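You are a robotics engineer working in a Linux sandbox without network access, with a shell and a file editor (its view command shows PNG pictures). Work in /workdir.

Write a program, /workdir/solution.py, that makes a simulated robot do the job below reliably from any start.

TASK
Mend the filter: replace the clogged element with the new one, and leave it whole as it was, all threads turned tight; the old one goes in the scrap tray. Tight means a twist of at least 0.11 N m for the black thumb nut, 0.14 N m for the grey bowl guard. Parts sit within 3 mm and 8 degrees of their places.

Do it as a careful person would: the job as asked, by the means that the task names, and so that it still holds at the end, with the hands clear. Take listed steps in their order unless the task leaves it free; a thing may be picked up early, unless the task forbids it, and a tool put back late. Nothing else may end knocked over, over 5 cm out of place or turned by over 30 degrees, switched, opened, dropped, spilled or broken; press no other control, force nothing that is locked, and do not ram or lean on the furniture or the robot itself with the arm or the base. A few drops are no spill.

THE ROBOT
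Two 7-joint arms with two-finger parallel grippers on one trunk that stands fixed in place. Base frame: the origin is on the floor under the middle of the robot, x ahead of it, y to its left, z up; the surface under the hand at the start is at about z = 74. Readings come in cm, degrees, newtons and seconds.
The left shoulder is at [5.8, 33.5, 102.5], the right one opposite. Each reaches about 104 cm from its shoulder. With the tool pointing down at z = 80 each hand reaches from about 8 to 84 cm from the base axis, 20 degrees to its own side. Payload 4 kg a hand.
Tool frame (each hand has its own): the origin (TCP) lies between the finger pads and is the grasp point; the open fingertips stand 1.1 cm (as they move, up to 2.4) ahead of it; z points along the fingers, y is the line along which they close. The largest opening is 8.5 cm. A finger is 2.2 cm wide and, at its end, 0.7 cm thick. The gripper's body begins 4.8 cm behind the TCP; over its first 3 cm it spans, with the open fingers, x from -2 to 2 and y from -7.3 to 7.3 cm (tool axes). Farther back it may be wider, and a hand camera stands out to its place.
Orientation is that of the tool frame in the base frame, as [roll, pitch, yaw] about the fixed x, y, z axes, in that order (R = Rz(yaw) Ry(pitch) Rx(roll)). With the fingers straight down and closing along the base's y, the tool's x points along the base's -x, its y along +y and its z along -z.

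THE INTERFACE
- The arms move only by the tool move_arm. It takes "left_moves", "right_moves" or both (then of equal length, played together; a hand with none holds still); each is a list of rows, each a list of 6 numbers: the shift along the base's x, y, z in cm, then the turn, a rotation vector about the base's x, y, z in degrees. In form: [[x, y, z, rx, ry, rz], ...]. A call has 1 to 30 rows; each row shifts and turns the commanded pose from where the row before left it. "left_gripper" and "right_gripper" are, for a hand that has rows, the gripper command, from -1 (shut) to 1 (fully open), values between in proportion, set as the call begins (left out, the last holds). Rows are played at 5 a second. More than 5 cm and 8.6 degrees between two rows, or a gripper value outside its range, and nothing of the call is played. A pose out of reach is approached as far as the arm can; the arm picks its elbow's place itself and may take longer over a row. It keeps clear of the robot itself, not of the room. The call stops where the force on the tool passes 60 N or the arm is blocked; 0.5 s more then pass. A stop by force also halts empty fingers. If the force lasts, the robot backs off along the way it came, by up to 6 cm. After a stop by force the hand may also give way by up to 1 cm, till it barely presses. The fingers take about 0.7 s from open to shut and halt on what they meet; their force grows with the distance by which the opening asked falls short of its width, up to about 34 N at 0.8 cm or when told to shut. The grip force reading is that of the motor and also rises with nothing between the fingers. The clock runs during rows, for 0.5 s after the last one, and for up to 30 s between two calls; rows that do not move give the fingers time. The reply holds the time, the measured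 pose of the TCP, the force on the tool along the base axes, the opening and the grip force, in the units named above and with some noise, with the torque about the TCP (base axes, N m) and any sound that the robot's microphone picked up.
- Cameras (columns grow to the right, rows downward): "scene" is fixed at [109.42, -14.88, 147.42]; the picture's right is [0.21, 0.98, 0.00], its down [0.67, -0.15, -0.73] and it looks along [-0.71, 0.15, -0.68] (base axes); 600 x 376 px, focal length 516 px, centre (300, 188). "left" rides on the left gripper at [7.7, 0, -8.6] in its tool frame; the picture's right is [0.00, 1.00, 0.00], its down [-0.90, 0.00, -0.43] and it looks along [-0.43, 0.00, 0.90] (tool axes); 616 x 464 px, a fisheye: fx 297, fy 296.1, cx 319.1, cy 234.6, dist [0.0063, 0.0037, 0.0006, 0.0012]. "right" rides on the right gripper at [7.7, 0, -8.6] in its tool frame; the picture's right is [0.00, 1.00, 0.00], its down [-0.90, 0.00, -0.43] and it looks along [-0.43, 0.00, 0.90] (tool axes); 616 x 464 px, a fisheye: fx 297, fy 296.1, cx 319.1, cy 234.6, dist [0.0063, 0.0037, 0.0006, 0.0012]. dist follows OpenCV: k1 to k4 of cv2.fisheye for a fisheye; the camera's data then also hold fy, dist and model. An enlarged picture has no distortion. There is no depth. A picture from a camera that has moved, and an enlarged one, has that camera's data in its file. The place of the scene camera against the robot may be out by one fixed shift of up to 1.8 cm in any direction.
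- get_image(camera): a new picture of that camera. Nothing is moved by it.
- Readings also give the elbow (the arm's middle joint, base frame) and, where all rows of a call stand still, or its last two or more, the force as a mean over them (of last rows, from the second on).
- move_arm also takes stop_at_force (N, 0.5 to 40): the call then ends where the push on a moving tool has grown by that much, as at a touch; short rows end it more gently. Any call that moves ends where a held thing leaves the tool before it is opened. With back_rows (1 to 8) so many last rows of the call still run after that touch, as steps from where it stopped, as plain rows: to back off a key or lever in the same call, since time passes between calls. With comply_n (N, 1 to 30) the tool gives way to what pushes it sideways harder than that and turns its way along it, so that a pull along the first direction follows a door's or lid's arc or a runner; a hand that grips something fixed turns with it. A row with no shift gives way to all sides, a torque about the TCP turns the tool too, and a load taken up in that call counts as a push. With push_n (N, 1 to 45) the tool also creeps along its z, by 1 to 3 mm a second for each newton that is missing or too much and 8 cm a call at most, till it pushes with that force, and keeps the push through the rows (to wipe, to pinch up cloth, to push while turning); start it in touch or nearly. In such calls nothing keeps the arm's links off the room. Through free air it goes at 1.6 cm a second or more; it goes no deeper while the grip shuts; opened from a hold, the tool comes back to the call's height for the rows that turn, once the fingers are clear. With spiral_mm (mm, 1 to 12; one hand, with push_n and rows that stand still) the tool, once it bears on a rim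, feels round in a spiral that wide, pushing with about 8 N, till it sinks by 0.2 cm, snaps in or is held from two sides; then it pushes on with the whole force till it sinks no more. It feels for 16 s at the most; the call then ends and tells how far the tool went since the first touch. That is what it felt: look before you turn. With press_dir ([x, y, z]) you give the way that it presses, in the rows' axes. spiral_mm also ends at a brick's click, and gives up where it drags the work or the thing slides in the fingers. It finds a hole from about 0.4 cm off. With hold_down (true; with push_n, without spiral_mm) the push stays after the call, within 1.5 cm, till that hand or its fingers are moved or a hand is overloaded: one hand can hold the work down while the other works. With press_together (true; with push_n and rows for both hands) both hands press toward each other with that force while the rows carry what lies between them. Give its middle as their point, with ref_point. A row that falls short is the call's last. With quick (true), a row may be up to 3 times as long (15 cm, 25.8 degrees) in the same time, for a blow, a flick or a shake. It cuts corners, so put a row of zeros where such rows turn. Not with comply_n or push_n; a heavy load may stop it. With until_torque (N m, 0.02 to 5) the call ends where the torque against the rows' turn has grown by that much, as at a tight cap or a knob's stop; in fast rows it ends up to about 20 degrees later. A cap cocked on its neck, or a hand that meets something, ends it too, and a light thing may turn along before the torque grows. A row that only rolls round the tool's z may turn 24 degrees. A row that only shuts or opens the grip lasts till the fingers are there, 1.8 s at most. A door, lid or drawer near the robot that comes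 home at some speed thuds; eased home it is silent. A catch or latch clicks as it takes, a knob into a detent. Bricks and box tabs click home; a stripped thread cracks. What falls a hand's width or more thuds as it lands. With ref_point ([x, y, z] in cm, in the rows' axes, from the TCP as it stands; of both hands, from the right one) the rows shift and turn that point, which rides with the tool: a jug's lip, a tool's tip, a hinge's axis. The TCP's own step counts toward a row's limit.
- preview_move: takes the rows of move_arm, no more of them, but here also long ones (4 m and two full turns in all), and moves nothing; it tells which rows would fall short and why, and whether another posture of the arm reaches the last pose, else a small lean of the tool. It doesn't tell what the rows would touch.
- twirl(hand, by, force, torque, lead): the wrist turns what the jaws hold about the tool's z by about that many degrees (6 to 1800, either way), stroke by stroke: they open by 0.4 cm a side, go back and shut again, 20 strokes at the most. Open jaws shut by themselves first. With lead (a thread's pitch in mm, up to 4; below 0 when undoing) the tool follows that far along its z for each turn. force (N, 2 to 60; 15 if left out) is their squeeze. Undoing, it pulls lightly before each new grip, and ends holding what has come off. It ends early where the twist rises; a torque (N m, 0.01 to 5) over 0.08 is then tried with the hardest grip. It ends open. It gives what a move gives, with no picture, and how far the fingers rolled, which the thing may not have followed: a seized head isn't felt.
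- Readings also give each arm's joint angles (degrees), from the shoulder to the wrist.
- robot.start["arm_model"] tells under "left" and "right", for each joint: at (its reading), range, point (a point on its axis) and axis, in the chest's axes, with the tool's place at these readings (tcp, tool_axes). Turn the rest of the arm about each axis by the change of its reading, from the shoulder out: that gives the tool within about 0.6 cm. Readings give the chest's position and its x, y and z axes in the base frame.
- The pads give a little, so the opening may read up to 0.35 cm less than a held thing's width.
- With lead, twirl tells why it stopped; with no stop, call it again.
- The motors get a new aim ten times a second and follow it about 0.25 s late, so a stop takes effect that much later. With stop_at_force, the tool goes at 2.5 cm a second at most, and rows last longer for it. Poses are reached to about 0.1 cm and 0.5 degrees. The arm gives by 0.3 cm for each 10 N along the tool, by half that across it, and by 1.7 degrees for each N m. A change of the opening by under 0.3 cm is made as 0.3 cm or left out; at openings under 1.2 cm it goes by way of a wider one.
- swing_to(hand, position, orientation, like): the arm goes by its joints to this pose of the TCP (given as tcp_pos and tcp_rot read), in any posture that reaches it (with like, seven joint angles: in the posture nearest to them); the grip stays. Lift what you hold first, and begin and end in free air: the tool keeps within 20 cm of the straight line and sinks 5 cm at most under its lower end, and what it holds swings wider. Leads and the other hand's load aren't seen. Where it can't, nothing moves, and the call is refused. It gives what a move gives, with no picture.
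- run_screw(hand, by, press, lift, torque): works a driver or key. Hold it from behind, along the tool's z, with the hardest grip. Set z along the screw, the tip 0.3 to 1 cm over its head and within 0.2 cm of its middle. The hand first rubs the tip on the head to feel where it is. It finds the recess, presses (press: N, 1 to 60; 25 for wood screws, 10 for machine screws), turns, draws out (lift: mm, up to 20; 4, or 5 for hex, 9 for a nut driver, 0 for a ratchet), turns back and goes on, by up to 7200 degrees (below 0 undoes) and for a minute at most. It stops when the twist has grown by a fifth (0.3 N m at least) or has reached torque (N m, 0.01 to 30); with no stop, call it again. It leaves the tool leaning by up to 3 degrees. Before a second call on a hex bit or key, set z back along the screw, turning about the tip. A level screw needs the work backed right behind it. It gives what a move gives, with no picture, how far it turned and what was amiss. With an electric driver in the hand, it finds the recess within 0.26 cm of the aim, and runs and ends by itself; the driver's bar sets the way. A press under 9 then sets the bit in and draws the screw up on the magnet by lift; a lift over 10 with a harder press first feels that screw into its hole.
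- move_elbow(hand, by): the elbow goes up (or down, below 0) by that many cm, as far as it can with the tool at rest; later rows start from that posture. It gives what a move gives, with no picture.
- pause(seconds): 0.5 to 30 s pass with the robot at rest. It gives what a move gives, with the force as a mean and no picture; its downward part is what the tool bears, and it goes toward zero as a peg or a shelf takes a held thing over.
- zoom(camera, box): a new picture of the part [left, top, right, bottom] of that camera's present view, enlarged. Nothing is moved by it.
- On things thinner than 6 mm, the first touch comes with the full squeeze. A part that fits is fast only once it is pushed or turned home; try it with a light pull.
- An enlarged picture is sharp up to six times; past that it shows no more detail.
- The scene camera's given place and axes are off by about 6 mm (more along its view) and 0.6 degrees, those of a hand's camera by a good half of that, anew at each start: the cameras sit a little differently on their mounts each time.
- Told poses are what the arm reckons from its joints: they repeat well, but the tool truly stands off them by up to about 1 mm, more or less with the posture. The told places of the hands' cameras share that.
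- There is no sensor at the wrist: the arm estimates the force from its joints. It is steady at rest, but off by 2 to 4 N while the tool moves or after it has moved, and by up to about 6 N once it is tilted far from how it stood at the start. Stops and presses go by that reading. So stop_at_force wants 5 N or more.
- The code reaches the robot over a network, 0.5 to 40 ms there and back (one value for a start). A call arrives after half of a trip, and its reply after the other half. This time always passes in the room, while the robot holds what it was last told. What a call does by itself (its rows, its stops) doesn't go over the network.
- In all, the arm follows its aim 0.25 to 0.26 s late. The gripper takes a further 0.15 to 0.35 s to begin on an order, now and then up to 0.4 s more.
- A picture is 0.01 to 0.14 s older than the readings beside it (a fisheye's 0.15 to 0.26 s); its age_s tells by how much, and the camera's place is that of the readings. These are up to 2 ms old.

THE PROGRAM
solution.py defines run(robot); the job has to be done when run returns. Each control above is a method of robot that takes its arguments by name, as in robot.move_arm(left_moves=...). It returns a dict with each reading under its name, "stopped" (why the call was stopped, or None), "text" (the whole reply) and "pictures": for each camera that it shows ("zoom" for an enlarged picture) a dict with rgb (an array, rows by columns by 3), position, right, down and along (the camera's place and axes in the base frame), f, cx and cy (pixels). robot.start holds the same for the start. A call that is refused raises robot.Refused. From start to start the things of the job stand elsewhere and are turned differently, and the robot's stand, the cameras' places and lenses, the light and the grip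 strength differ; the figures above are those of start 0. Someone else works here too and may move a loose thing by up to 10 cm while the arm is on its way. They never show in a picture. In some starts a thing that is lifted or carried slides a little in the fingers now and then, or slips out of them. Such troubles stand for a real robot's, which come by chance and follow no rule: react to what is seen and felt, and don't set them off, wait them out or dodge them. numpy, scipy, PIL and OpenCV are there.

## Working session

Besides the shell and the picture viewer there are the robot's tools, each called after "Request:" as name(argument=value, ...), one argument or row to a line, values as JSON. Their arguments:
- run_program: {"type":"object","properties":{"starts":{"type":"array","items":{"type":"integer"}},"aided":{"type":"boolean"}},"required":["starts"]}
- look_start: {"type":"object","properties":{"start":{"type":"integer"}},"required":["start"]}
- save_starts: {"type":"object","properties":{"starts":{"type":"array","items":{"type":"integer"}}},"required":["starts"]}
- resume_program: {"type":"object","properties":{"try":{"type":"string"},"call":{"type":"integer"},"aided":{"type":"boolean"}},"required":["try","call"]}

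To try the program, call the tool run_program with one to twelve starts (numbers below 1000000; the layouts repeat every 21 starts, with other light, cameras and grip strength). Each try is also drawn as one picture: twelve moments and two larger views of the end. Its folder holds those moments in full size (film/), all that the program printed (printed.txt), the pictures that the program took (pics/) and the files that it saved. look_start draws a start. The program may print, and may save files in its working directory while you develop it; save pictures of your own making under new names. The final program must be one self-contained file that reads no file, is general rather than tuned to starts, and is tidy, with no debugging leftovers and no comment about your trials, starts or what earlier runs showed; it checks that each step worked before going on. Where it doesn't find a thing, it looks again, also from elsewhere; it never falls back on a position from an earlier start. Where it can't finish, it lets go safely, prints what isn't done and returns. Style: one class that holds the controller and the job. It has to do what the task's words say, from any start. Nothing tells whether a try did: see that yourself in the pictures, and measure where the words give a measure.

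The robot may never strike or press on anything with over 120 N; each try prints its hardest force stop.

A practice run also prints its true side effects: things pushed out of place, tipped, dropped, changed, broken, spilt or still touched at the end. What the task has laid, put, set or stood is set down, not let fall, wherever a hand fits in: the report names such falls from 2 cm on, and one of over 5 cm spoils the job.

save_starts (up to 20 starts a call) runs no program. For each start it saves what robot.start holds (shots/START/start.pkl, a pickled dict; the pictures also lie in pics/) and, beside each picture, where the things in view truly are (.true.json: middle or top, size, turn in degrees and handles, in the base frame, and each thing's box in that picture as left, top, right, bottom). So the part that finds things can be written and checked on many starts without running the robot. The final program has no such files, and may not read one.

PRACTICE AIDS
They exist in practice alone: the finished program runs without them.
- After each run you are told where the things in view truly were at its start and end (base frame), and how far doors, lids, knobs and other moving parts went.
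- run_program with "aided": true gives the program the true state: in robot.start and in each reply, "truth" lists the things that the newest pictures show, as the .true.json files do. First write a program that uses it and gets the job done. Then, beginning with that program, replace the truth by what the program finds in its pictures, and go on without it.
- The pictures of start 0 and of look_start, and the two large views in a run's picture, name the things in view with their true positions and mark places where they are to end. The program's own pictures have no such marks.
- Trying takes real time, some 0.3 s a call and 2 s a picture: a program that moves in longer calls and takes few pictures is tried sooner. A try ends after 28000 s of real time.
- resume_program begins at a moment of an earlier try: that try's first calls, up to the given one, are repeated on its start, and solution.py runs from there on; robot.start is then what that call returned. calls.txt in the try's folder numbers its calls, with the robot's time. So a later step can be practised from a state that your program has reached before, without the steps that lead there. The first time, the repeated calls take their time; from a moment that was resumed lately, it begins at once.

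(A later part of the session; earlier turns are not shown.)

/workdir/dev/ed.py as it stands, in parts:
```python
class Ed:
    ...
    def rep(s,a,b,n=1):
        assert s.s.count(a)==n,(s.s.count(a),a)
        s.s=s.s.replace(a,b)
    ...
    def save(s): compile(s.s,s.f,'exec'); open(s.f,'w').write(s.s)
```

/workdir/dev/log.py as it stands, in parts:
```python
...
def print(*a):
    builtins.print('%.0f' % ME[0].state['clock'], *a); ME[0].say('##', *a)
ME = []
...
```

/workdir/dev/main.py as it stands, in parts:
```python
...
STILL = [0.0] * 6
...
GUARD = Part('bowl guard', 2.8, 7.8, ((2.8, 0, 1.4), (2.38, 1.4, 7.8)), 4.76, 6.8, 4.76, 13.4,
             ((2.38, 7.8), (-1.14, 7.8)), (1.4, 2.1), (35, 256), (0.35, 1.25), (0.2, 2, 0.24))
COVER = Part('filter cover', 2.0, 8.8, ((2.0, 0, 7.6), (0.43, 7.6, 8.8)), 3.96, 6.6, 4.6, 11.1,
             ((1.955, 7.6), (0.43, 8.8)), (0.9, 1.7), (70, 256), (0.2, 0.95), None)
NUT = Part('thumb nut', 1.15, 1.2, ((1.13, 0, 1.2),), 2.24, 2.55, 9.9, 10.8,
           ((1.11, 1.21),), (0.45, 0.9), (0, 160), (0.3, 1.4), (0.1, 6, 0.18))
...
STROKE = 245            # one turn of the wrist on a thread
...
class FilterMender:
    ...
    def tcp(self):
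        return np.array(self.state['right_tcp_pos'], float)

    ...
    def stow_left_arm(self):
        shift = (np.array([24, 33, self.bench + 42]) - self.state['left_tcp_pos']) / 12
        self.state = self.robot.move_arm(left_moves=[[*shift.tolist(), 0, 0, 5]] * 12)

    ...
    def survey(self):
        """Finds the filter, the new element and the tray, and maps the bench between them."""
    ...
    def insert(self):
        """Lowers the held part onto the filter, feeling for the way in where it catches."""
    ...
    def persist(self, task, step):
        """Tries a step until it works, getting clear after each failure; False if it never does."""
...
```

```bash
cd /workdir; ls -t runs | head -20; cat dev/x12.py; echo ----; cat dev/log.py; echo ----; cat dev/ed.py; d=$(ls -t runs | head -1); ls runs/$d; cat runs/$d/printed.txt 2>/dev/null | head -60
```

```text
043_start148
043_start127
042_start148
042_start152
042_start156
042_start153
042_start149
042_start154
042_start157
042_start158
042_start150
042_start155
042_start151
042_start159
041_start147
041_start144
041_start138
041_start140
041_start142
041_start136
class X(Dev):
    def is_loose(self):
        s = self.state; z = self.tcp[2]; f0 = s['right_force']; aim = self.aim[2]
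        play = self.play; seen = []
        def spy(rows, **k):
            r = play(rows, **k); seen.append((round(self.tcp[2] - z, 2), self.state['right_force'], self.state.get('right_mean force'))); return r
        self.play = spy
        try: r = super().is_loose()
        finally: del self.play
        t = [(t['yaw'], t['centre'][2]) for t in self.robot.zoom(camera='right', box=[240, 170, 400, 330]).get('truth') or [] if 'guard' in t['name']]
        print('loose', r, 'z', z, 'aim', round(aim, 2), f0, s['right_finger_force'], seen, t); return r
    def run(self):
        self.stow_left_arm(); self.survey(); print('bench', self.bench, self.axis)
        self.persist('off', partial(self.take_off, GUARD))
def run(robot):
    ME.append(X(robot)); ME[0].run()
----


# ---------------- development only ----------------
import json, time
np.set_printoptions(precision=2, suppress=True, linewidth=200)
class Spy:
    def __init__(self, robot): self._r = robot; self.last = robot.start
    def __getattr__(self, n):
        f = getattr(self._r, n)
        if n in ('start', 'Refused'): return f
        def g(**k):
            self.last = f(**k); return self.last
        return g
class Dev(FilterMender):
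    LOG = []
    def say(self, *a):
        self.lines.append(' '.join(['%6.1f' % self.state['clock'], *map(str, a)]))
        open('dev.txt', 'w').write('\n'.join(self.lines) + '\n')
    def __init__(self, robot):
        self.lines = []; self.pics = []
        super().__init__(Spy(robot))
    def picture(self, *a):
        pic = super().picture(*a)
        self.truth = self.robot.last.get('truth')
        self.pics.append({k: (v.tolist() if hasattr(v, 'tolist') else v) for k, v in pic.items() if k != 'rgb'} | dict(clock=self.state['clock'], tcp=self.tcp.tolist(), rot=self.state['right_tcp_rot'], truth=self.truth))
        json.dump(self.pics, open('pics.json', 'w'))
        return pic
    def play(self, rows, **k):
        try:
            return super().play(rows, **k)
        finally:
            s = self.state
            if s['stopped'] or 'push_n' in k:
                self.say('   stop', self.tcp, s['right_force'], s['right_grip_width'], (s['stopped'] or '').split('): ')[-1][:40], {a: b for a, b in s.items() if not a.startswith(('left', 'right', 'chest', 'text', 'truth', 'pictures', 'clock', 'stopped')) and 'times;' not in a} or '')
def _wrap(name):
    f = getattr(FilterMender, name)
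    def g(self, *a, **k):
        sh = lambda x: x.name if isinstance(x, Part) else '..' if isinstance(x, list) else 'f' if callable(x) or isinstance(x, (dict, range)) else np.hstack(x) if isinstance(x, tuple) else round(x, 2) if isinstance(x, float) else x
        t = time.process_time()
        try:
            r = f(self, *a, **k)
        except Exception as e:
            self.say(name, *map(sh, a), 'RAISED', repr(e)); raise
        extra = ''
        if name == 'calibrate': extra = (self.axis, self.lens['position'], np.degrees(self.lens_turn))
        if name == 'see_on_filter' and r is not None: extra = ('gap', r - self.seat(a[0]))
        if name == 'take_hold': extra = (self.hold, self.state['right_grip_width'], self.state['right_finger_force'])
        if name == 'inspect': extra = (np.array(LAST), [(t['centre'], t['tilt'], t['yaw']) for t in self.truth or [] if a[0].name in t['name']])
        if name in ('sink', 'turn_over'): extra = np.int32(self.state['right_joint angles'])
        if name == 'find_tray': extra = self.tray
        if name == 'tighten': extra = (self.tcp, self.state.get('fingers rolled'), self.state.get('strokes'))
        self.say(name, *map(sh, a), '->', sh(r), extra, '' if time.process_time() - t < 3 else 'cpu %.0f' % (time.process_time() - t))
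        return r
    setattr(Dev, name, g)
for _n in 'untwist straighten turn_nut_round note_bump find_filter calibrate measure see_on_filter spot find_tray take_hold sink unscrew tighten release spot_lying inspect turn_over best_posture'.split():
    if hasattr(FilterMender, _n): _wrap(_n)
def _can(self, *a):
    r = FilterMender.can_travel(self, *a)
    if not r: self.say('   cannot', a[0], round(a[1] - self.heading(a[0])), a[2], self.robot.last['text'][28:130])
    return r
Dev.can_travel = _can
import builtins
def print(*a):
    builtins.print('%.0f' % ME[0].state['clock'], *a); ME[0].say('##', *a)
ME = []
def run(robot):
    ME.append(Dev(robot)); ME[0].run()
LAST = [0, 0]
_ml, _rs = match_lying, ring_scores
def match_lying(*a, **k):
    r = _ml(*a, **k); LAST[:] = r[0], 0; return r
def ring_scores(*a, **k):
    r = _rs(*a, **k)
    if a[3] == 2: LAST[1] = r.max()
    return r
----
class Ed:
    def __init__(s, f='/workdir/dev/main.py'): s.f=f; s.s=open(f).read()
    def rep(s,a,b,n=1):
        assert s.s.count(a)==n,(s.s.count(a),a)
        s.s=s.s.replace(a,b)
    def between(s,a,b,new):
        assert s.s.count(a)==1,(s.s.count(a),a)
        i=s.s.index(a); j=s.s.index(b,i); s.s=s.s[:i]+new+s.s[j:]
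    def save(s): compile(s.s,s.f,'exec'); open(s.f,'w').write(s.s)
calls.txt
dev.txt
film
film.png
pics
pics.json
printed.txt
solution.py
29 bench 73.88 [62.16 -4.26 73.88]
75 loose False z 86.12 aim 85.89 [-2.0, 2.9, 3.4] 40.0 [(np.float64(0.17), [-1.2, 2.9, -1.7], [-1.18, 3.11, -1.78]), (np.float64(-0.02), [-1.2, 2.6, 2.3], None)] [(-29.0, 83.1)]
92 loose False z 85.96 aim 85.89 [-4.0, 2.1, 3.1] 40.9 [(np.float64(0.15), [-2.0, 2.1, -0.8], [-2.0, 2.25, -0.76]), (np.float64(-0.01), [-2.1, 0.9, 2.6], None)] [(-144.0, 83.1)]
108 loose False z 86.05 aim 85.89 [-1.3, 2.4, 1.9] 41.0 [(np.float64(0.2), [-1.0, 1.3, -2.0], [-1.41, 1.54, -1.65]), (np.float64(0.0), [-1.6, 0.4, 1.8], None)] [(101.0, 83.1)]
124 loose False z 86.11 aim 85.89 [-2.5, -0.8, 3.9] 40.2 [(np.float64(0.17), [-1.1, -0.3, -0.7], [-0.98, -0.22, -0.7]), (np.float64(0.0), [-2.4, -0.7, 4.8], None)] [(-15.0, 83.1)]
142 loose False z 86.1 aim 85.89 [-3.1, 2.1, 4.1] 40.5 [(np.float64(0.16), [-3.2, 1.5, -1.4], [-3.0, 1.73, -1.39]), (np.float64(0.0), [-3.8, 0.6, 2.8], None)] [(-130.0, 83.1)]
149 Trying to off: it does not come off its thread.
167 loose True z 85.97 aim 85.89 [-0.9, 2.3, 2.9] 40.7 [(np.float64(0.28), [-1.4, 1.9, -1.0], [-1.41, 1.95, -0.94])] [(115.0, 83.4)]
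```

```bash
cd /workdir; cat > /tmp/e.py <<'EOF'
import sys; sys.path.insert(0,'/workdir/dev')
from ed import Ed
e=Ed()
e.rep("""        before = self.tcp[2]
        self.play([[0, 0, 0.12, 0, 0, 0]] * 3 + [STILL] * 2)
""","""        before = self.tcp[2]
        pressed = np.clip(before - self.aim[2], 0, 0.3)     # by so much the hand first has to unload
        step = (0.36 + pressed) / 3
        self.play([[0, 0, step, 0, 0, 0]] * 3 + [STILL] * 2)
""")
e.rep("        self.play([[0, 0, -0.12, 0, 0, 0]] * 3)\n","        self.play([[0, 0, -step, 0, 0, 0]] * 3)\n")
e.save()
EOF
python /tmp/e.py; diff dev/main.py dev/final_039.py
cat > dev/x13.py <<'EOF'
class X(Dev):
    def is_loose(self):
        s = self.state; z = self.tcp[2]; f0 = s['right_force']; aim = self.aim[2]
        play = self.play; seen = []
        def spy(rows, **k):
            r = play(rows, **k); seen.append((float(round(self.tcp[2] - z, 2)), self.state['right_force'][2])); return r
        self.play = spy
        try: r = super().is_loose()
        finally: del self.play
        print('loose', r, 'w', s['right_grip_width'], 'pressed', round(z - aim, 2), 'f0', f0[2], seen); return r
    def roll(self, angle, rise=0.0):
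        super().roll(angle, rise)
        # probe a part that is certainly still on its thread
        if angle == STROKE and self.probes > 0:
            self.probes -= 1
            print('probe (stuck expected)'); self.is_loose()
    def unscrew(self, part, foot):
        self.probes = 1 if part is GUARD else 3
        return super().unscrew(part, foot)
    def run(self):
        self.probes = 0
        self.stow_left_arm(); self.survey(); print('bench', self.bench, self.axis)
        for p in (GUARD, COVER, NUT):
            self.persist('off', partial(self.take_off, p))
def run(robot):
    ME.append(X(robot)); ME[0].run()
EOF
cat dev/main.py dev/log.py dev/x13.py > solution.py
```

```text
936,938c936
<         pressed = np.clip(before - self.aim[2], 0, 0.3)     # by so much the hand first has to unload
<         step = (0.36 + pressed) / 3
<         self.play([[0, 0, step, 0, 0, 0]] * 3 + [STILL] * 2)
---
>         self.play([[0, 0, 0.12, 0, 0, 0]] * 3 + [STILL] * 2)
941c939
<         self.play([[0, 0, -step, 0, 0, 0]] * 3)
---
>         self.play([[0, 0, -0.12, 0, 0, 0]] * 3)
```

Request:
run_program(
  starts=[148,127,150,153,155,157],
  aided=true,
)

```text
start 148: the program ran to its end; ended at 234 s after 135 calls; force stops 0; side effects: none; picture: runs/044_start148/film.png
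truly, at the start (base frame, cm): new element middle [76.7, -11.7, 75.6], turned 25.0 degrees; blue baffle middle [62.2, -4.3, 83.4], turned -45.0 degrees; clear filter cover middle [62.2, -4.3, 83.0], turned -45.0 degrees; grey bowl guard middle [62.2, -4.3, 82.7], turned -45.0 degrees; clogged element middle [62.2, -4.3, 81.4], turned -45.0 degrees; scrap tray top [49.5, 12.7, 74.4], turned -45.0 degrees; scrap tray middle [49.5, 12.7, 75.4], turned -45.0 degrees
truly, at the end (base frame, cm): new element middle [76.7, -11.7, 75.6], turned 25.0 degrees; blue baffle middle [62.2, -4.3, 83.4], turned -45.0 degrees; clear filter cover middle [57.1, -16.3, 78.4], turned -45.0 degrees; black thumb nut middle [68.7, -14.2, 74.6], turned -4.0 degrees; grey bowl guard middle [49.3, -4.4, 77.9], turned -25.0 degrees; clogged element middle [62.2, -4.3, 81.4], turned -45.0 degrees; scrap tray top [49.5, 12.7, 74.4], turned -45.0 degrees; leaflet middle [75.0, 14.5, 87.3], turned -42.0 degrees; scrap tray middle [49.5, 12.7, 75.4], turned -45.0 degrees
29 bench 73.87 [62.16 -4.25 73.87]
46 probe (stuck expected)
48 loose False w 4.76 pressed 0.11 f0 1.5 [(0.0, -4.5), (-0.01, 1.0)]
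72 loose True w 4.76 pressed 0.11 f0 2.7 [(0.31, -0.5)]
118 probe (stuck expected)
120 loose False w 2.23 pressed 0.14 f0 3.6 [(0.0, -7.4), (0.0, 3.2)]
131 probe (stuck expected)
134 loose False w 2.28 pressed 0.13 f0 0.3 [(0.0, -10.3), (0.0, -1.9)]
147 probe (stuck expected)
150 loose False w 2.28 pressed 0.14 f0 4.3 [(0.0, -4.2), (0.0, 2.6)]
227 loose True w 2.28 pressed 0.16 f0 3.8 [(0.26, 0.6)]

start 127: the program ran to its end; ended at 227 s after 128 calls; force stops 0; side effects: none; picture: runs/044_start127/film.png
truly, at the start (base frame, cm): new element middle [76.7, -11.7, 75.6], turned 25.0 degrees; clear filter cover middle [62.2, -4.3, 83.0], turned -45.0 degrees; grey bowl guard middle [62.2, -4.3, 82.7], turned -45.0 degrees; clogged element middle [62.2, -4.3, 81.4], turned -45.0 degrees; scrap tray top [49.5, 12.7, 74.4], turned -45.0 degrees; scrap tray middle [49.5, 12.7, 75.4], turned -45.0 degrees
truly, at the end (base frame, cm): new element middle [76.7, -11.7, 75.6], turned 25.0 degrees; blue baffle middle [62.2, -4.3, 83.4], turned -45.0 degrees; clear filter cover middle [57.4, -16.4, 78.4], turned -46.0 degrees; black thumb nut middle [59.2, 6.3, 74.6], turned -13.0 degrees; grey bowl guard middle [49.2, -4.4, 77.9], turned -25.0 degrees; clogged element middle [62.2, -4.3, 81.4], turned -45.0 degrees; scrap tray top [49.5, 12.7, 74.4], turned -45.0 degrees; scrap tray middle [49.5, 12.7, 75.4], turned -45.0 degrees; leaflet middle [75.0, 14.5, 87.3], turned -42.0 degrees
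28 bench 74.17 [62.38 -4.35 74.17]
44 probe (stuck expected)
47 loose False w 4.75 pressed 0.03 f0 0.3 [(0.0, -5.1), (0.0, 0.7)]
72 loose True w 4.75 pressed -0.0 f0 1.3 [(0.31, -1.5)]
116 probe (stuck expected)
119 loose False w 2.24 pressed 0.02 f0 0.9 [(0.01, -9.4), (0.01, 0.5)]
129 probe (stuck expected)
132 loose False w 2.28 pressed 0.04 f0 -0.3 [(0.01, -10.4), (0.01, -0.5)]
145 probe (stuck expected)
148 loose False w 2.28 pressed 0.02 f0 -0.5 [(0.0, -7.1), (0.0, -0.4)]
220 loose True w 2.28 pressed 0.14 f0 -0.4 [(0.4, -0.9)]

start 150: the program ran to its end; ended at 242 s after 141 calls; force stops 0; side effects: none; picture: runs/044_start150/film.png
truly, at the start (base frame, cm): new element middle [57.4, -10.5, 75.6], turned -70.0 degrees; clear filter cover middle [62.2, 2.8, 83.0], turned -45.0 degrees; grey bowl guard middle [62.2, 2.8, 82.7], turned -45.0 degrees; clogged element middle [62.2, 2.8, 81.4], turned -45.0 degrees; scrap tray top [49.5, 19.8, 74.4], turned -45.0 degrees; scrap tray middle [49.5, 19.8, 75.4], turned -45.0 degrees; leaflet middle [79.8, 17.6, 87.3], turned -39.0 degrees
truly, at the end (base frame, cm): new element middle [57.4, -10.5, 75.6], turned -70.0 degrees; blue baffle middle [62.2, 2.8, 83.4], turned -45.0 degrees; clear filter cover middle [68.8, -10.3, 78.4], turned -57.0 degrees; black thumb nut middle [49.7, -8.7, 74.6], turned -7.0 degrees; grey bowl guard middle [49.2, 2.8, 77.9], turned -26.0 degrees; clogged element middle [62.2, 2.8, 81.4], turned -45.0 degrees; scrap tray top [49.5, 19.8, 74.4], turned -45.0 degrees; scrap tray middle [49.5, 19.8, 75.4], turned -45.0 degrees; leaflet middle [79.8, 17.6, 87.3], turned -39.0 degrees
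28 bench 74.04 [62.24  2.85 74.04]
43 probe (stuck expected)
46 loose False w 4.76 pressed 0.03 f0 0.1 [(0.0, -9.3), (0.0, -3.9)]
74 loose True w 4.76 pressed -0.08 f0 1.8 [(0.3, 0.6)]
120 probe (stuck expected)
123 loose False w 2.21 pressed 0.05 f0 2.8 [(0.0, -2.3), (0.0, 2.7)]
136 probe (stuck expected)
139 loose False w 2.24 pressed -0.04 f0 3.1 [(0.0, -0.5), (0.0, 3.1)]
152 probe (stuck expected)
155 loose False w 2.28 pressed 0.09 f0 2.8 [(0.0, -4.9), (0.0, 2.7)]
234 loose True w 2.28 pressed 0.02 f0 1.3 [(0.33, 1.5)]

start 153: the program ran to its end; ended at 239 s after 140 calls; force stops 0; side effects: none; picture: runs/044_start153/film.png
truly, at the start (base frame, cm): new element middle [75.6, -6.5, 75.6], turned 138.0 degrees; blue baffle middle [62.2, -4.3, 83.4], turned -45.0 degrees; clear filter cover middle [62.2, -4.3, 83.0], turned -45.0 degrees; grey bowl guard middle [62.2, -4.3, 82.7], turned -45.0 degrees; clogged element middle [62.2, -4.3, 81.4], turned -45.0 degrees; scrap tray top [60.0, -17.3, 74.4], turned 63.0 degrees; scrap tray middle [60.0, -17.3, 75.4], turned 63.0 degrees; leaflet middle [79.8, 8.9, 87.3], turned -45.0 degrees
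truly, at the end (base frame, cm): new element middle [75.6, -6.5, 75.6], turned 138.0 degrees; blue baffle middle [62.2, -4.3, 83.4], turned -45.0 degrees; clear filter cover middle [57.3, 7.6, 78.4], turned -40.0 degrees; black thumb nut middle [70.6, -18.7, 74.6], turned -20.0 degrees; grey bowl guard middle [49.3, -4.4, 77.9], turned -26.0 degrees; clogged element middle [62.2, -4.3, 81.4], turned -45.0 degrees; scrap tray top [60.0, -17.3, 74.4], turned 63.0 degrees; scrap tray middle [60.0, -17.3, 75.4], turned 63.0 degrees; leaflet middle [79.8, 8.9, 87.3], turned -45.0 degrees
28 bench 74.03 [62.28 -4.29 74.03]
45 probe (stuck expected)
48 loose False w 4.75 pressed 0.02 f0 -1.9 [(0.0, -9.3), (0.0, -3.4)]
74 loose True w 4.75 pressed -0.02 f0 -2.4 [(0.31, -1.4)]
122 probe (stuck expected)
124 loose False w 2.23 pressed -0.0 f0 -0.7 [(0.01, -5.8), (0.01, -0.4)]
135 probe (stuck expected)
138 loose False w 2.28 pressed -0.03 f0 -4.3 [(0.0, -8.5), (0.0, -4.0)]
151 probe (stuck expected)
154 loose False w 2.28 pressed 0.0 f0 -3.8 [(0.0, -11.2), (0.0, -6.2)]
231 loose True w 2.23 pressed 0.03 f0 -1.7 [(0.33, -2.1)]

start 155: the program ran to its end; ended at 234 s after 132 calls; force stops 0; side effects: none; picture: runs/044_start155/film.png
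truly, at the start (base frame, cm): new element middle [76.0, -9.7, 75.6], turned -39.0 degrees; clear filter cover middle [65.8, -7.8, 83.0], turned -45.0 degrees; grey bowl guard middle [65.8, -7.8, 82.7], turned -45.0 degrees; clogged element middle [65.8, -7.8, 81.4], turned -45.0 degrees; scrap tray top [53.0, 9.2, 74.4], turned -45.0 degrees; scrap tray middle [53.0, 9.2, 75.4], turned -45.0 degrees
truly, at the end (base frame, cm): new element middle [76.0, -9.7, 75.6], turned -39.0 degrees; blue baffle middle [65.8, -7.8, 83.4], turned -45.0 degrees; clear filter cover middle [60.9, -19.7, 78.4], turned -44.0 degrees; black thumb nut middle [61.8, 2.2, 74.6], turned -38.0 degrees; grey bowl guard middle [52.7, -7.8, 77.9], turned -26.0 degrees; clogged element middle [65.8, -7.8, 81.4], turned -45.0 degrees; scrap tray top [53.0, 9.2, 74.4], turned -45.0 degrees; scrap tray middle [53.0, 9.2, 75.4], turned -45.0 degrees; leaflet middle [80.6, 12.4, 87.3], turned -44.0 degrees
29 bench 74.12 [65.81 -7.82 74.12]
46 probe (stuck expected)
48 loose False w 4.72 pressed 0.01 f0 0.3 [(0.0, -9.8), (0.0, -2.4)]
75 loose True w 4.76 pressed -0.07 f0 -0.7 [(0.31, -1.1)]
121 probe (stuck expected)
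124 loose False w 2.2 pressed 0.02 f0 0.2 [(0.01, -5.6), (0.01, -0.2)]
137 probe (stuck expected)
139 loose False w 2.24 pressed 0.02 f0 -0.7 [(0.01, -9.3), (0.01, -2.7)]
152 probe (stuck expected)
155 loose False w 2.28 pressed 0.0 f0 1.0 [(0.0, -5.1), (0.0, -2.3)]
226 loose True w 2.24 pressed 0.04 f0 -1.1 [(0.36, -0.4)]

start 157: the program ran to its end; ended at 241 s after 147 calls; force stops 0; side effects: none; picture: runs/044_start157/film.png
truly, at the start (base frame, cm): new element middle [61.5, 2.4, 75.6], turned 45.0 degrees; clear filter cover middle [57.0, -4.0, 83.0], turned 0.0 degrees; grey bowl guard middle [57.0, -4.0, 82.7], turned 0.0 degrees; clogged element middle [57.0, -4.0, 81.4], turned 0.0 degrees; scrap tray top [36.0, -1.0, 74.4], turned 0.0 degrees; leaflet middle [54.4, 20.0, 87.3], turned -2.0 degrees; black transformer middle [54.7, 50.1, 85.6], turned 90.0 degrees; scrap tray middle [36.0, -1.0, 75.4], turned 0.0 degrees
truly, at the end (base frame, cm): new element middle [61.5, 2.4, 75.6], turned 45.0 degrees; blue baffle middle [57.0, -4.0, 83.4], turned 0.0 degrees; clear filter cover middle [64.1, -15.1, 78.4], turned -4.0 degrees; black thumb nut middle [50.5, 5.0, 74.6], turned 38.0 degrees; grey bowl guard middle [52.0, -16.0, 77.9], turned 18.0 degrees; clogged element middle [57.0, -4.0, 81.4], turned 0.0 degrees; scrap tray top [36.0, -1.0, 74.4], turned 0.0 degrees; leaflet middle [54.4, 20.0, 87.3], turned -2.0 degrees; scrap tray middle [36.0, -1.0, 75.4], turned 0.0 degrees
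29 bench 74.06 [57.   -4.   74.06]
45 probe (stuck expected)
48 loose False w 4.76 pressed 0.02 f0 2.1 [(0.0, -6.1), (0.0, 0.3)]
75 loose True w 4.76 pressed 0.02 f0 0.1 [(0.3, -0.3)]
122 probe (stuck expected)
125 loose False w 2.28 pressed 0.01 f0 1.7 [(0.0, -8.9), (0.0, -0.8)]
138 probe (stuck expected)
140 loose False w 2.28 pressed -0.03 f0 -1.5 [(0.0, -5.2), (0.0, -2.0)]
154 probe (stuck expected)
157 loose False w 2.23 pressed 0.01 f0 -2.9 [(0.0, -10.2), (0.0, -5.6)]
234 loose True w 2.23 pressed 0.06 f0 0.5 [(0.44, 1.2)]
```

```bash
cd /workdir; cp dev/main.py dev/final_045.py; cp dev/main.py solution.py; md5sum solution.py
```

```text
f41fb03fd58c9cf5848f2490fb8a6a33  solution.py
```

Request:
run_program(
  starts=[160,161,162,163,164,165,166,167,168,169,170,171],
)

```text
start 160: the program ran to its end; ended at 611 s after 377 calls; force stops 0; side effects: none; picture: runs/045_start160/film.png
truly, at the start (base frame, cm): new element middle [76.4, -21.2, 75.6], turned 169.0 degrees; clear filter cover middle [65.8, -7.8, 83.0], turned -45.0 degrees; grey bowl guard middle [65.8, -7.8, 82.7], turned -45.0 degrees; clogged element middle [65.8, -7.8, 81.4], turned -45.0 degrees; scrap tray top [53.0, 9.2, 74.4], turned -45.0 degrees; scrap tray middle [53.0, 9.2, 75.4], turned -45.0 degrees
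truly, at the end (base frame, cm): new element middle [65.8, -7.8, 81.4], turned 169.0 degrees; clear filter cover middle [65.7, -7.8, 83.0], turned -45.0 degrees; black thumb nut middle [65.8, -7.8, 84.5], turned -48.0 degrees; grey bowl guard middle [65.8, -7.8, 82.7], turned -26.0 degrees; clogged element middle [52.9, 9.3, 76.0], turned -98.0 degrees; scrap tray top [53.0, 9.2, 74.4], turned -45.0 degrees; scrap tray middle [53.0, 9.2, 75.4], turned -45.0 degrees; leaflet middle [81.4, 4.2, 87.3], turned -46.0 degrees
Done: the new element is in, the threads are tight, the old element is in the tray.

start 161: the program ran to its end; ended at 623 s after 366 calls; force stops 0; side effects: none; picture: runs/045_start161/film.png
truly, at the start (base frame, cm): new element middle [78.0, -13.7, 75.6], turned -35.0 degrees; clear filter cover middle [65.8, -0.7, 83.0], turned -45.0 degrees; grey bowl guard middle [65.8, -0.7, 82.7], turned -45.0 degrees; clogged element middle [65.8, -0.7, 81.4], turned -45.0 degrees; scrap tray top [53.0, 16.3, 74.4], turned -45.0 degrees; scrap tray middle [53.0, 16.3, 75.4], turned -45.0 degrees
truly, at the end (base frame, cm): new element middle [65.7, -0.8, 81.4], turned -47.0 degrees; blue baffle middle [65.7, -0.7, 83.4], turned -46.0 degrees; clear filter cover middle [65.7, -0.7, 83.0], turned -44.0 degrees; black thumb nut middle [65.8, -0.7, 84.5], turned -30.0 degrees; grey bowl guard middle [65.8, -0.7, 82.7], turned -28.0 degrees; clogged element middle [53.0, 16.1, 76.0], turned -119.0 degrees; scrap tray top [53.0, 16.3, 74.4], turned -45.0 degrees; scrap tray middle [53.0, 16.3, 75.4], turned -45.0 degrees; leaflet middle [83.6, 14.2, 87.3], turned -50.0 degrees
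Done: the new element is in, the threads are tight, the old element is in the tray.

start 162: the program ran to its end; ended at 627 s after 376 calls; force stops 0; side effects: none; picture: runs/045_start162/film.png
truly, at the start (base frame, cm): new element middle [72.4, -5.7, 75.6], turned -169.0 degrees; clear filter cover middle [62.2, 2.8, 83.0], turned -45.0 degrees; black thumb nut middle [62.2, 2.8, 84.5], turned -45.0 degrees; grey bowl guard middle [62.2, 2.8, 82.7], turned -45.0 degrees; clogged element middle [62.2, 2.8, 81.4], turned -45.0 degrees; scrap tray top [49.5, 19.8, 74.4], turned -45.0 degrees; scrap tray middle [49.5, 19.8, 75.4], turned -45.0 degrees
truly, at the end (base frame, cm): new element middle [62.2, 2.8, 81.4], turned -168.0 degrees; clear filter cover middle [62.2, 2.9, 83.0], turned -44.0 degrees; black thumb nut middle [62.2, 2.8, 84.5], turned -39.0 degrees; grey bowl guard middle [62.2, 2.8, 82.7], turned -26.0 degrees; clogged element middle [49.3, 20.1, 76.0], turned -1.0 degrees; scrap tray top [49.5, 19.8, 74.4], turned -45.0 degrees; scrap tray middle [49.5, 19.8, 75.4], turned -45.0 degrees; leaflet middle [80.4, 17.1, 87.3], turned -44.0 degrees
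Done: the new element is in, the threads are tight, the old element is in the tray.

start 163: the program ran to its end; ended at 613 s after 365 calls; force stops 0; side effects: none; picture: runs/045_start163/film.png
truly, at the start (base frame, cm): new element middle [67.6, -24.4, 75.6], turned 178.0 degrees; clear filter cover middle [65.8, -7.8, 83.0], turned -45.0 degrees; grey bowl guard middle [65.8, -7.8, 82.7], turned -45.0 degrees; clogged element middle [65.8, -7.8, 81.4], turned -45.0 degrees; scrap tray top [53.0, 9.2, 74.4], turned -45.0 degrees; scrap tray middle [53.0, 9.2, 75.4], turned -45.0 degrees; leaflet middle [78.3, 12.4, 87.3], turned -40.0 degrees
truly, at the end (base frame, cm): new element middle [65.7, -7.7, 81.4], turned 178.0 degrees; blue baffle middle [65.7, -7.7, 83.4], turned -62.0 degrees; clear filter cover middle [65.8, -7.9, 83.0], turned -45.0 degrees; black thumb nut middle [65.8, -7.8, 84.5], turned -29.0 degrees; grey bowl guard middle [65.8, -7.8, 82.7], turned -25.0 degrees; clogged element middle [52.9, 9.2, 76.0], turned -107.0 degrees; scrap tray top [53.0, 9.2, 74.4], turned -45.0 degrees; scrap tray middle [53.0, 9.2, 75.4], turned -45.0 degrees; leaflet middle [78.3, 12.4, 87.3], turned -40.0 degrees
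Done: the new element is in, the threads are tight, the old element is in the tray.

start 164: the program ran to its end; ended at 720 s after 441 calls; force stops 0; side effects: none; picture: runs/045_start164/film.png
truly, at the start (base frame, cm): new element middle [68.7, -8.4, 75.6], turned 23.0 degrees; clear filter cover middle [65.8, -14.9, 83.0], turned -45.0 degrees; grey bowl guard middle [65.8, -14.9, 82.7], turned -45.0 degrees; clogged element middle [65.8, -14.9, 81.4], turned -45.0 degrees; scrap tray top [62.3, -26.4, 74.4], turned 137.0 degrees; scrap tray middle [62.3, -26.4, 75.4], turned 137.0 degrees; leaflet middle [82.4, 1.0, 87.3], turned -41.0 degrees
truly, at the end (base frame, cm): new element middle [65.7, -14.9, 81.4], turned 23.0 degrees; blue baffle middle [65.7, -14.9, 83.4], turned -42.0 degrees; clear filter cover middle [65.8, -14.9, 83.0], turned 100.0 degrees; black thumb nut middle [65.8, -14.9, 84.5], turned -26.0 degrees; grey bowl guard middle [65.8, -14.9, 82.7], turned -29.0 degrees; clogged element middle [62.3, -26.4, 76.0], turned -103.0 degrees; scrap tray top [62.3, -26.4, 74.4], turned 137.0 degrees; scrap tray middle [62.3, -26.4, 75.4], turned 137.0 degrees; leaflet middle [82.4, 1.0, 87.3], turned -41.0 degrees
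Trying to take off the filter cover: it slipped out of the fingers.
Done: the new element is in, the threads are tight, the old element is in the tray.

start 165: the program ran to its end; ended at 607 s after 378 calls; force stops 0; side effects: none; picture: runs/045_start165/film.png
truly, at the start (base frame, cm): new element middle [69.9, -14.3, 75.6], turned 30.0 degrees; clear filter cover middle [58.7, -0.7, 83.0], turned -45.0 degrees; grey bowl guard middle [58.7, -0.7, 82.7], turned -45.0 degrees; clogged element middle [58.7, -0.7, 81.4], turned -45.0 degrees; scrap tray top [46.0, 16.3, 74.4], turned -45.0 degrees; scrap tray middle [46.0, 16.3, 75.4], turned -45.0 degrees; leaflet middle [71.0, 16.7, 87.3], turned -46.0 degrees
truly, at the end (base frame, cm): new element middle [58.7, -0.7, 81.4], turned 31.0 degrees; blue baffle middle [58.7, -0.8, 83.4], turned -87.0 degrees; clear filter cover middle [58.7, -0.6, 83.0], turned -46.0 degrees; black thumb nut middle [58.7, -0.7, 84.5], turned -19.0 degrees; grey bowl guard middle [58.7, -0.7, 82.7], turned -26.0 degrees; clogged element middle [45.9, 16.2, 76.0], turned -83.0 degrees; scrap tray top [46.0, 16.3, 74.4], turned -45.0 degrees; leaflet middle [71.0, 16.7, 87.3], turned -46.0 degrees; scrap tray middle [46.0, 16.3, 75.4], turned -45.0 degrees
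Done: the new element is in, the threads are tight, the old element is in the tray.

start 166: the program ran to its end; ended at 628 s after 407 calls; force stops 0; side effects: none; picture: runs/045_start166/film.png
truly, at the start (base frame, cm): new element middle [49.0, 4.6, 75.6], turned -49.0 degrees; clear filter cover middle [57.0, -4.0, 83.0], turned 0.0 degrees; grey bowl guard middle [57.0, -4.0, 82.7], turned 0.0 degrees; clogged element middle [57.0, -4.0, 81.4], turned 0.0 degrees; scrap tray top [36.0, -1.0, 74.4], turned 0.0 degrees; leaflet middle [52.6, 20.3, 87.3], turned 3.0 degrees; scrap tray middle [36.0, -1.0, 75.4], turned 0.0 degrees
truly, at the end (base frame, cm): new element middle [57.0, -4.0, 81.4], turned -49.0 degrees; clear filter cover middle [57.1, -4.0, 83.0], turned 0.0 degrees; black thumb nut middle [57.0, -4.0, 84.5], turned 15.0 degrees; grey bowl guard middle [57.0, -4.0, 82.7], turned 19.0 degrees; clogged element middle [36.0, -1.1, 76.0], turned -14.0 degrees; scrap tray top [36.0, -1.0, 74.4], turned 0.0 degrees; scrap tray middle [36.0, -1.0, 75.4], turned 0.0 degrees; leaflet middle [52.6, 20.3, 87.3], turned 3.0 degrees
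Trying to fit the bowl guard: it is no longer where it was seen.
Done: the new element is in, the threads are tight, the old element is in the tray.

start 167: the program ran to its end; ended at 634 s after 375 calls; force stops 0; side effects: none; picture: runs/045_start167/film.png
truly, at the start (base frame, cm): new element middle [70.9, -20.3, 75.6], turned -177.0 degrees; blue baffle middle [62.2, -4.3, 83.4], turned -45.0 degrees; clear filter cover middle [62.2, -4.3, 83.0], turned -45.0 degrees; grey bowl guard middle [62.2, -4.3, 82.7], turned -45.0 degrees; clogged element middle [62.2, -4.3, 81.4], turned -45.0 degrees; scrap tray top [49.5, 12.7, 74.4], turned -45.0 degrees; scrap tray middle [49.5, 12.7, 75.4], turned -45.0 degrees; leaflet middle [73.8, 14.9, 87.3], turned -50.0 degrees
truly, at the end (base frame, cm): new element middle [62.3, -4.3, 81.4], turned -177.0 degrees; blue baffle middle [62.2, -4.2, 83.4], turned -117.0 degrees; clear filter cover middle [62.2, -4.2, 83.0], turned -42.0 degrees; black thumb nut middle [62.2, -4.3, 84.5], turned -29.0 degrees; grey bowl guard middle [62.2, -4.3, 82.7], turned -30.0 degrees; clogged element middle [49.3, 12.8, 76.0], turned -40.0 degrees; scrap tray top [49.5, 12.7, 74.4], turned -45.0 degrees; scrap tray middle [49.5, 12.7, 75.4], turned -45.0 degrees; leaflet middle [73.8, 14.9, 87.3], turned -50.0 degrees
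Done: the new element is in, the threads are tight, the old element is in the tray.

start 168: the program ran to its end; ended at 840 s after 469 calls; force stops 0; side effects: none; picture: runs/045_start168/film.png
truly, at the start (base frame, cm): new element middle [56.9, -4.9, 75.6], turned 168.0 degrees; clear filter cover middle [57.0, 6.0, 83.0], turned 0.0 degrees; grey bowl guard middle [57.0, 6.0, 82.7], turned 0.0 degrees; clogged element middle [57.0, 6.0, 81.4], turned 0.0 degrees; scrap tray top [36.0, 9.0, 74.4], turned 0.0 degrees; leaflet middle [57.7, 28.1, 87.3], turned 3.0 degrees; scrap tray middle [36.0, 9.0, 75.4], turned 0.0 degrees
truly, at the end (base frame, cm): new element middle [57.0, 6.0, 81.4], turned 166.0 degrees; clear filter cover middle [56.9, 6.0, 83.0], turned -3.0 degrees; black thumb nut middle [57.0, 6.0, 84.5], turned 107.0 degrees; grey bowl guard middle [57.0, 6.0, 82.7], turned 12.0 degrees; clogged element middle [36.0, 9.1, 76.0], turned -21.0 degrees; scrap tray top [36.0, 9.0, 74.4], turned 0.0 degrees; scrap tray middle [36.0, 9.0, 75.4], turned 0.0 degrees; leaflet middle [57.7, 28.1, 87.3], turned 3.0 degrees
Trying to take off the thumb nut: it slipped out of the fingers.
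Trying to fit the thumb nut: it does not get tight, as when it is upside down.
Done: the new element is in, the threads are tight, the old element is in the tray.

start 169: the program ran to its end; ended at 696 s after 361 calls; force stops 0; side effects: none; picture: runs/045_start169/film.png
truly, at the start (base frame, cm): new element middle [76.7, -11.7, 75.6], turned 25.0 degrees; clear filter cover middle [62.2, -4.3, 83.0], turned -45.0 degrees; grey bowl guard middle [62.2, -4.3, 82.7], turned -45.0 degrees; clogged element middle [62.2, -4.3, 81.4], turned -45.0 degrees; scrap tray top [49.5, 12.7, 74.4], turned -45.0 degrees; scrap tray middle [49.5, 12.7, 75.4], turned -45.0 degrees
truly, at the end (base frame, cm): new element middle [62.2, -4.3, 81.4], turned 25.0 degrees; blue baffle middle [62.2, -4.3, 83.4], turned -37.0 degrees; clear filter cover middle [62.2, -4.2, 83.0], turned -45.0 degrees; black thumb nut middle [62.2, -4.3, 84.5], turned -69.0 degrees; grey bowl guard middle [62.2, -4.3, 82.7], turned -27.0 degrees; clogged element middle [49.2, 12.7, 76.0], turned -105.0 degrees; scrap tray top [49.5, 12.7, 74.4], turned -45.0 degrees; scrap tray middle [49.5, 12.7, 75.4], turned -45.0 degrees; leaflet middle [75.0, 14.5, 87.3], turned -42.0 degrees
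Done: the new element is in, the threads are tight, the old element is in the tray.

start 170: the program ran to its end; ended at 613 s after 375 calls; force stops 0; side effects: none; picture: runs/045_start170/film.png
truly, at the start (base frame, cm): new element middle [56.9, 3.4, 75.6], turned 85.0 degrees; clear filter cover middle [57.0, -4.0, 83.0], turned 0.0 degrees; grey bowl guard middle [57.0, -4.0, 82.7], turned 0.0 degrees; clogged element middle [57.0, -4.0, 81.4], turned 0.0 degrees; scrap tray top [36.0, -1.0, 74.4], turned 0.0 degrees; leaflet middle [50.5, 19.6, 87.3], turned 3.0 degrees; scrap tray middle [36.0, -1.0, 75.4], turned 0.0 degrees; black transformer middle [54.7, 50.1, 85.6], turned 90.0 degrees
truly, at the end (base frame, cm): new element middle [57.0, -4.0, 81.4], turned 85.0 degrees; blue baffle middle [57.0, -4.0, 83.4], turned 5.0 degrees; clear filter cover middle [57.0, -4.0, 83.0], turned -3.0 degrees; black thumb nut middle [57.0, -4.0, 84.5], turned -2.0 degrees; grey bowl guard middle [57.0, -4.0, 82.7], turned 18.0 degrees; clogged element middle [35.7, -0.8, 76.0], turned -29.0 degrees; scrap tray top [36.0, -1.0, 74.4], turned 0.0 degrees; scrap tray middle [36.0, -1.0, 75.4], turned 0.0 degrees; leaflet middle [50.5, 19.6, 87.3], turned 3.0 degrees
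Done: the new element is in, the threads are tight, the old element is in the tray.

start 171: the program ran to its end; ended at 626 s after 372 calls; force stops 0; side effects: none; picture: runs/045_start171/film.png
truly, at the start (base frame, cm): new element middle [57.4, -10.5, 75.6], turned -70.0 degrees; clear filter cover middle [62.2, 2.8, 83.0], turned -45.0 degrees; grey bowl guard middle [62.2, 2.8, 82.7], turned -45.0 degrees; clogged element middle [62.2, 2.8, 81.4], turned -45.0 degrees; scrap tray top [49.5, 19.8, 74.4], turned -45.0 degrees; scrap tray middle [49.5, 19.8, 75.4], turned -45.0 degrees
truly, at the end (base frame, cm): new element middle [62.3, 2.8, 81.4], turned -69.0 degrees; blue baffle middle [62.3, 2.8, 83.4], turned -39.0 degrees; clear filter cover middle [62.2, 2.8, 83.0], turned -48.0 degrees; black thumb nut middle [62.2, 2.8, 84.5], turned -30.0 degrees; grey bowl guard middle [62.2, 2.8, 82.7], turned -31.0 degrees; clogged element middle [49.7, 19.7, 76.0], turned 19.0 degrees; scrap tray top [49.5, 19.8, 74.4], turned -45.0 degrees; scrap tray middle [49.5, 19.8, 75.4], turned -45.0 degrees; leaflet middle [79.8, 17.6, 87.3], turned -39.0 degrees
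Done: the new element is in, the threads are tight, the old element is in the tray.
```

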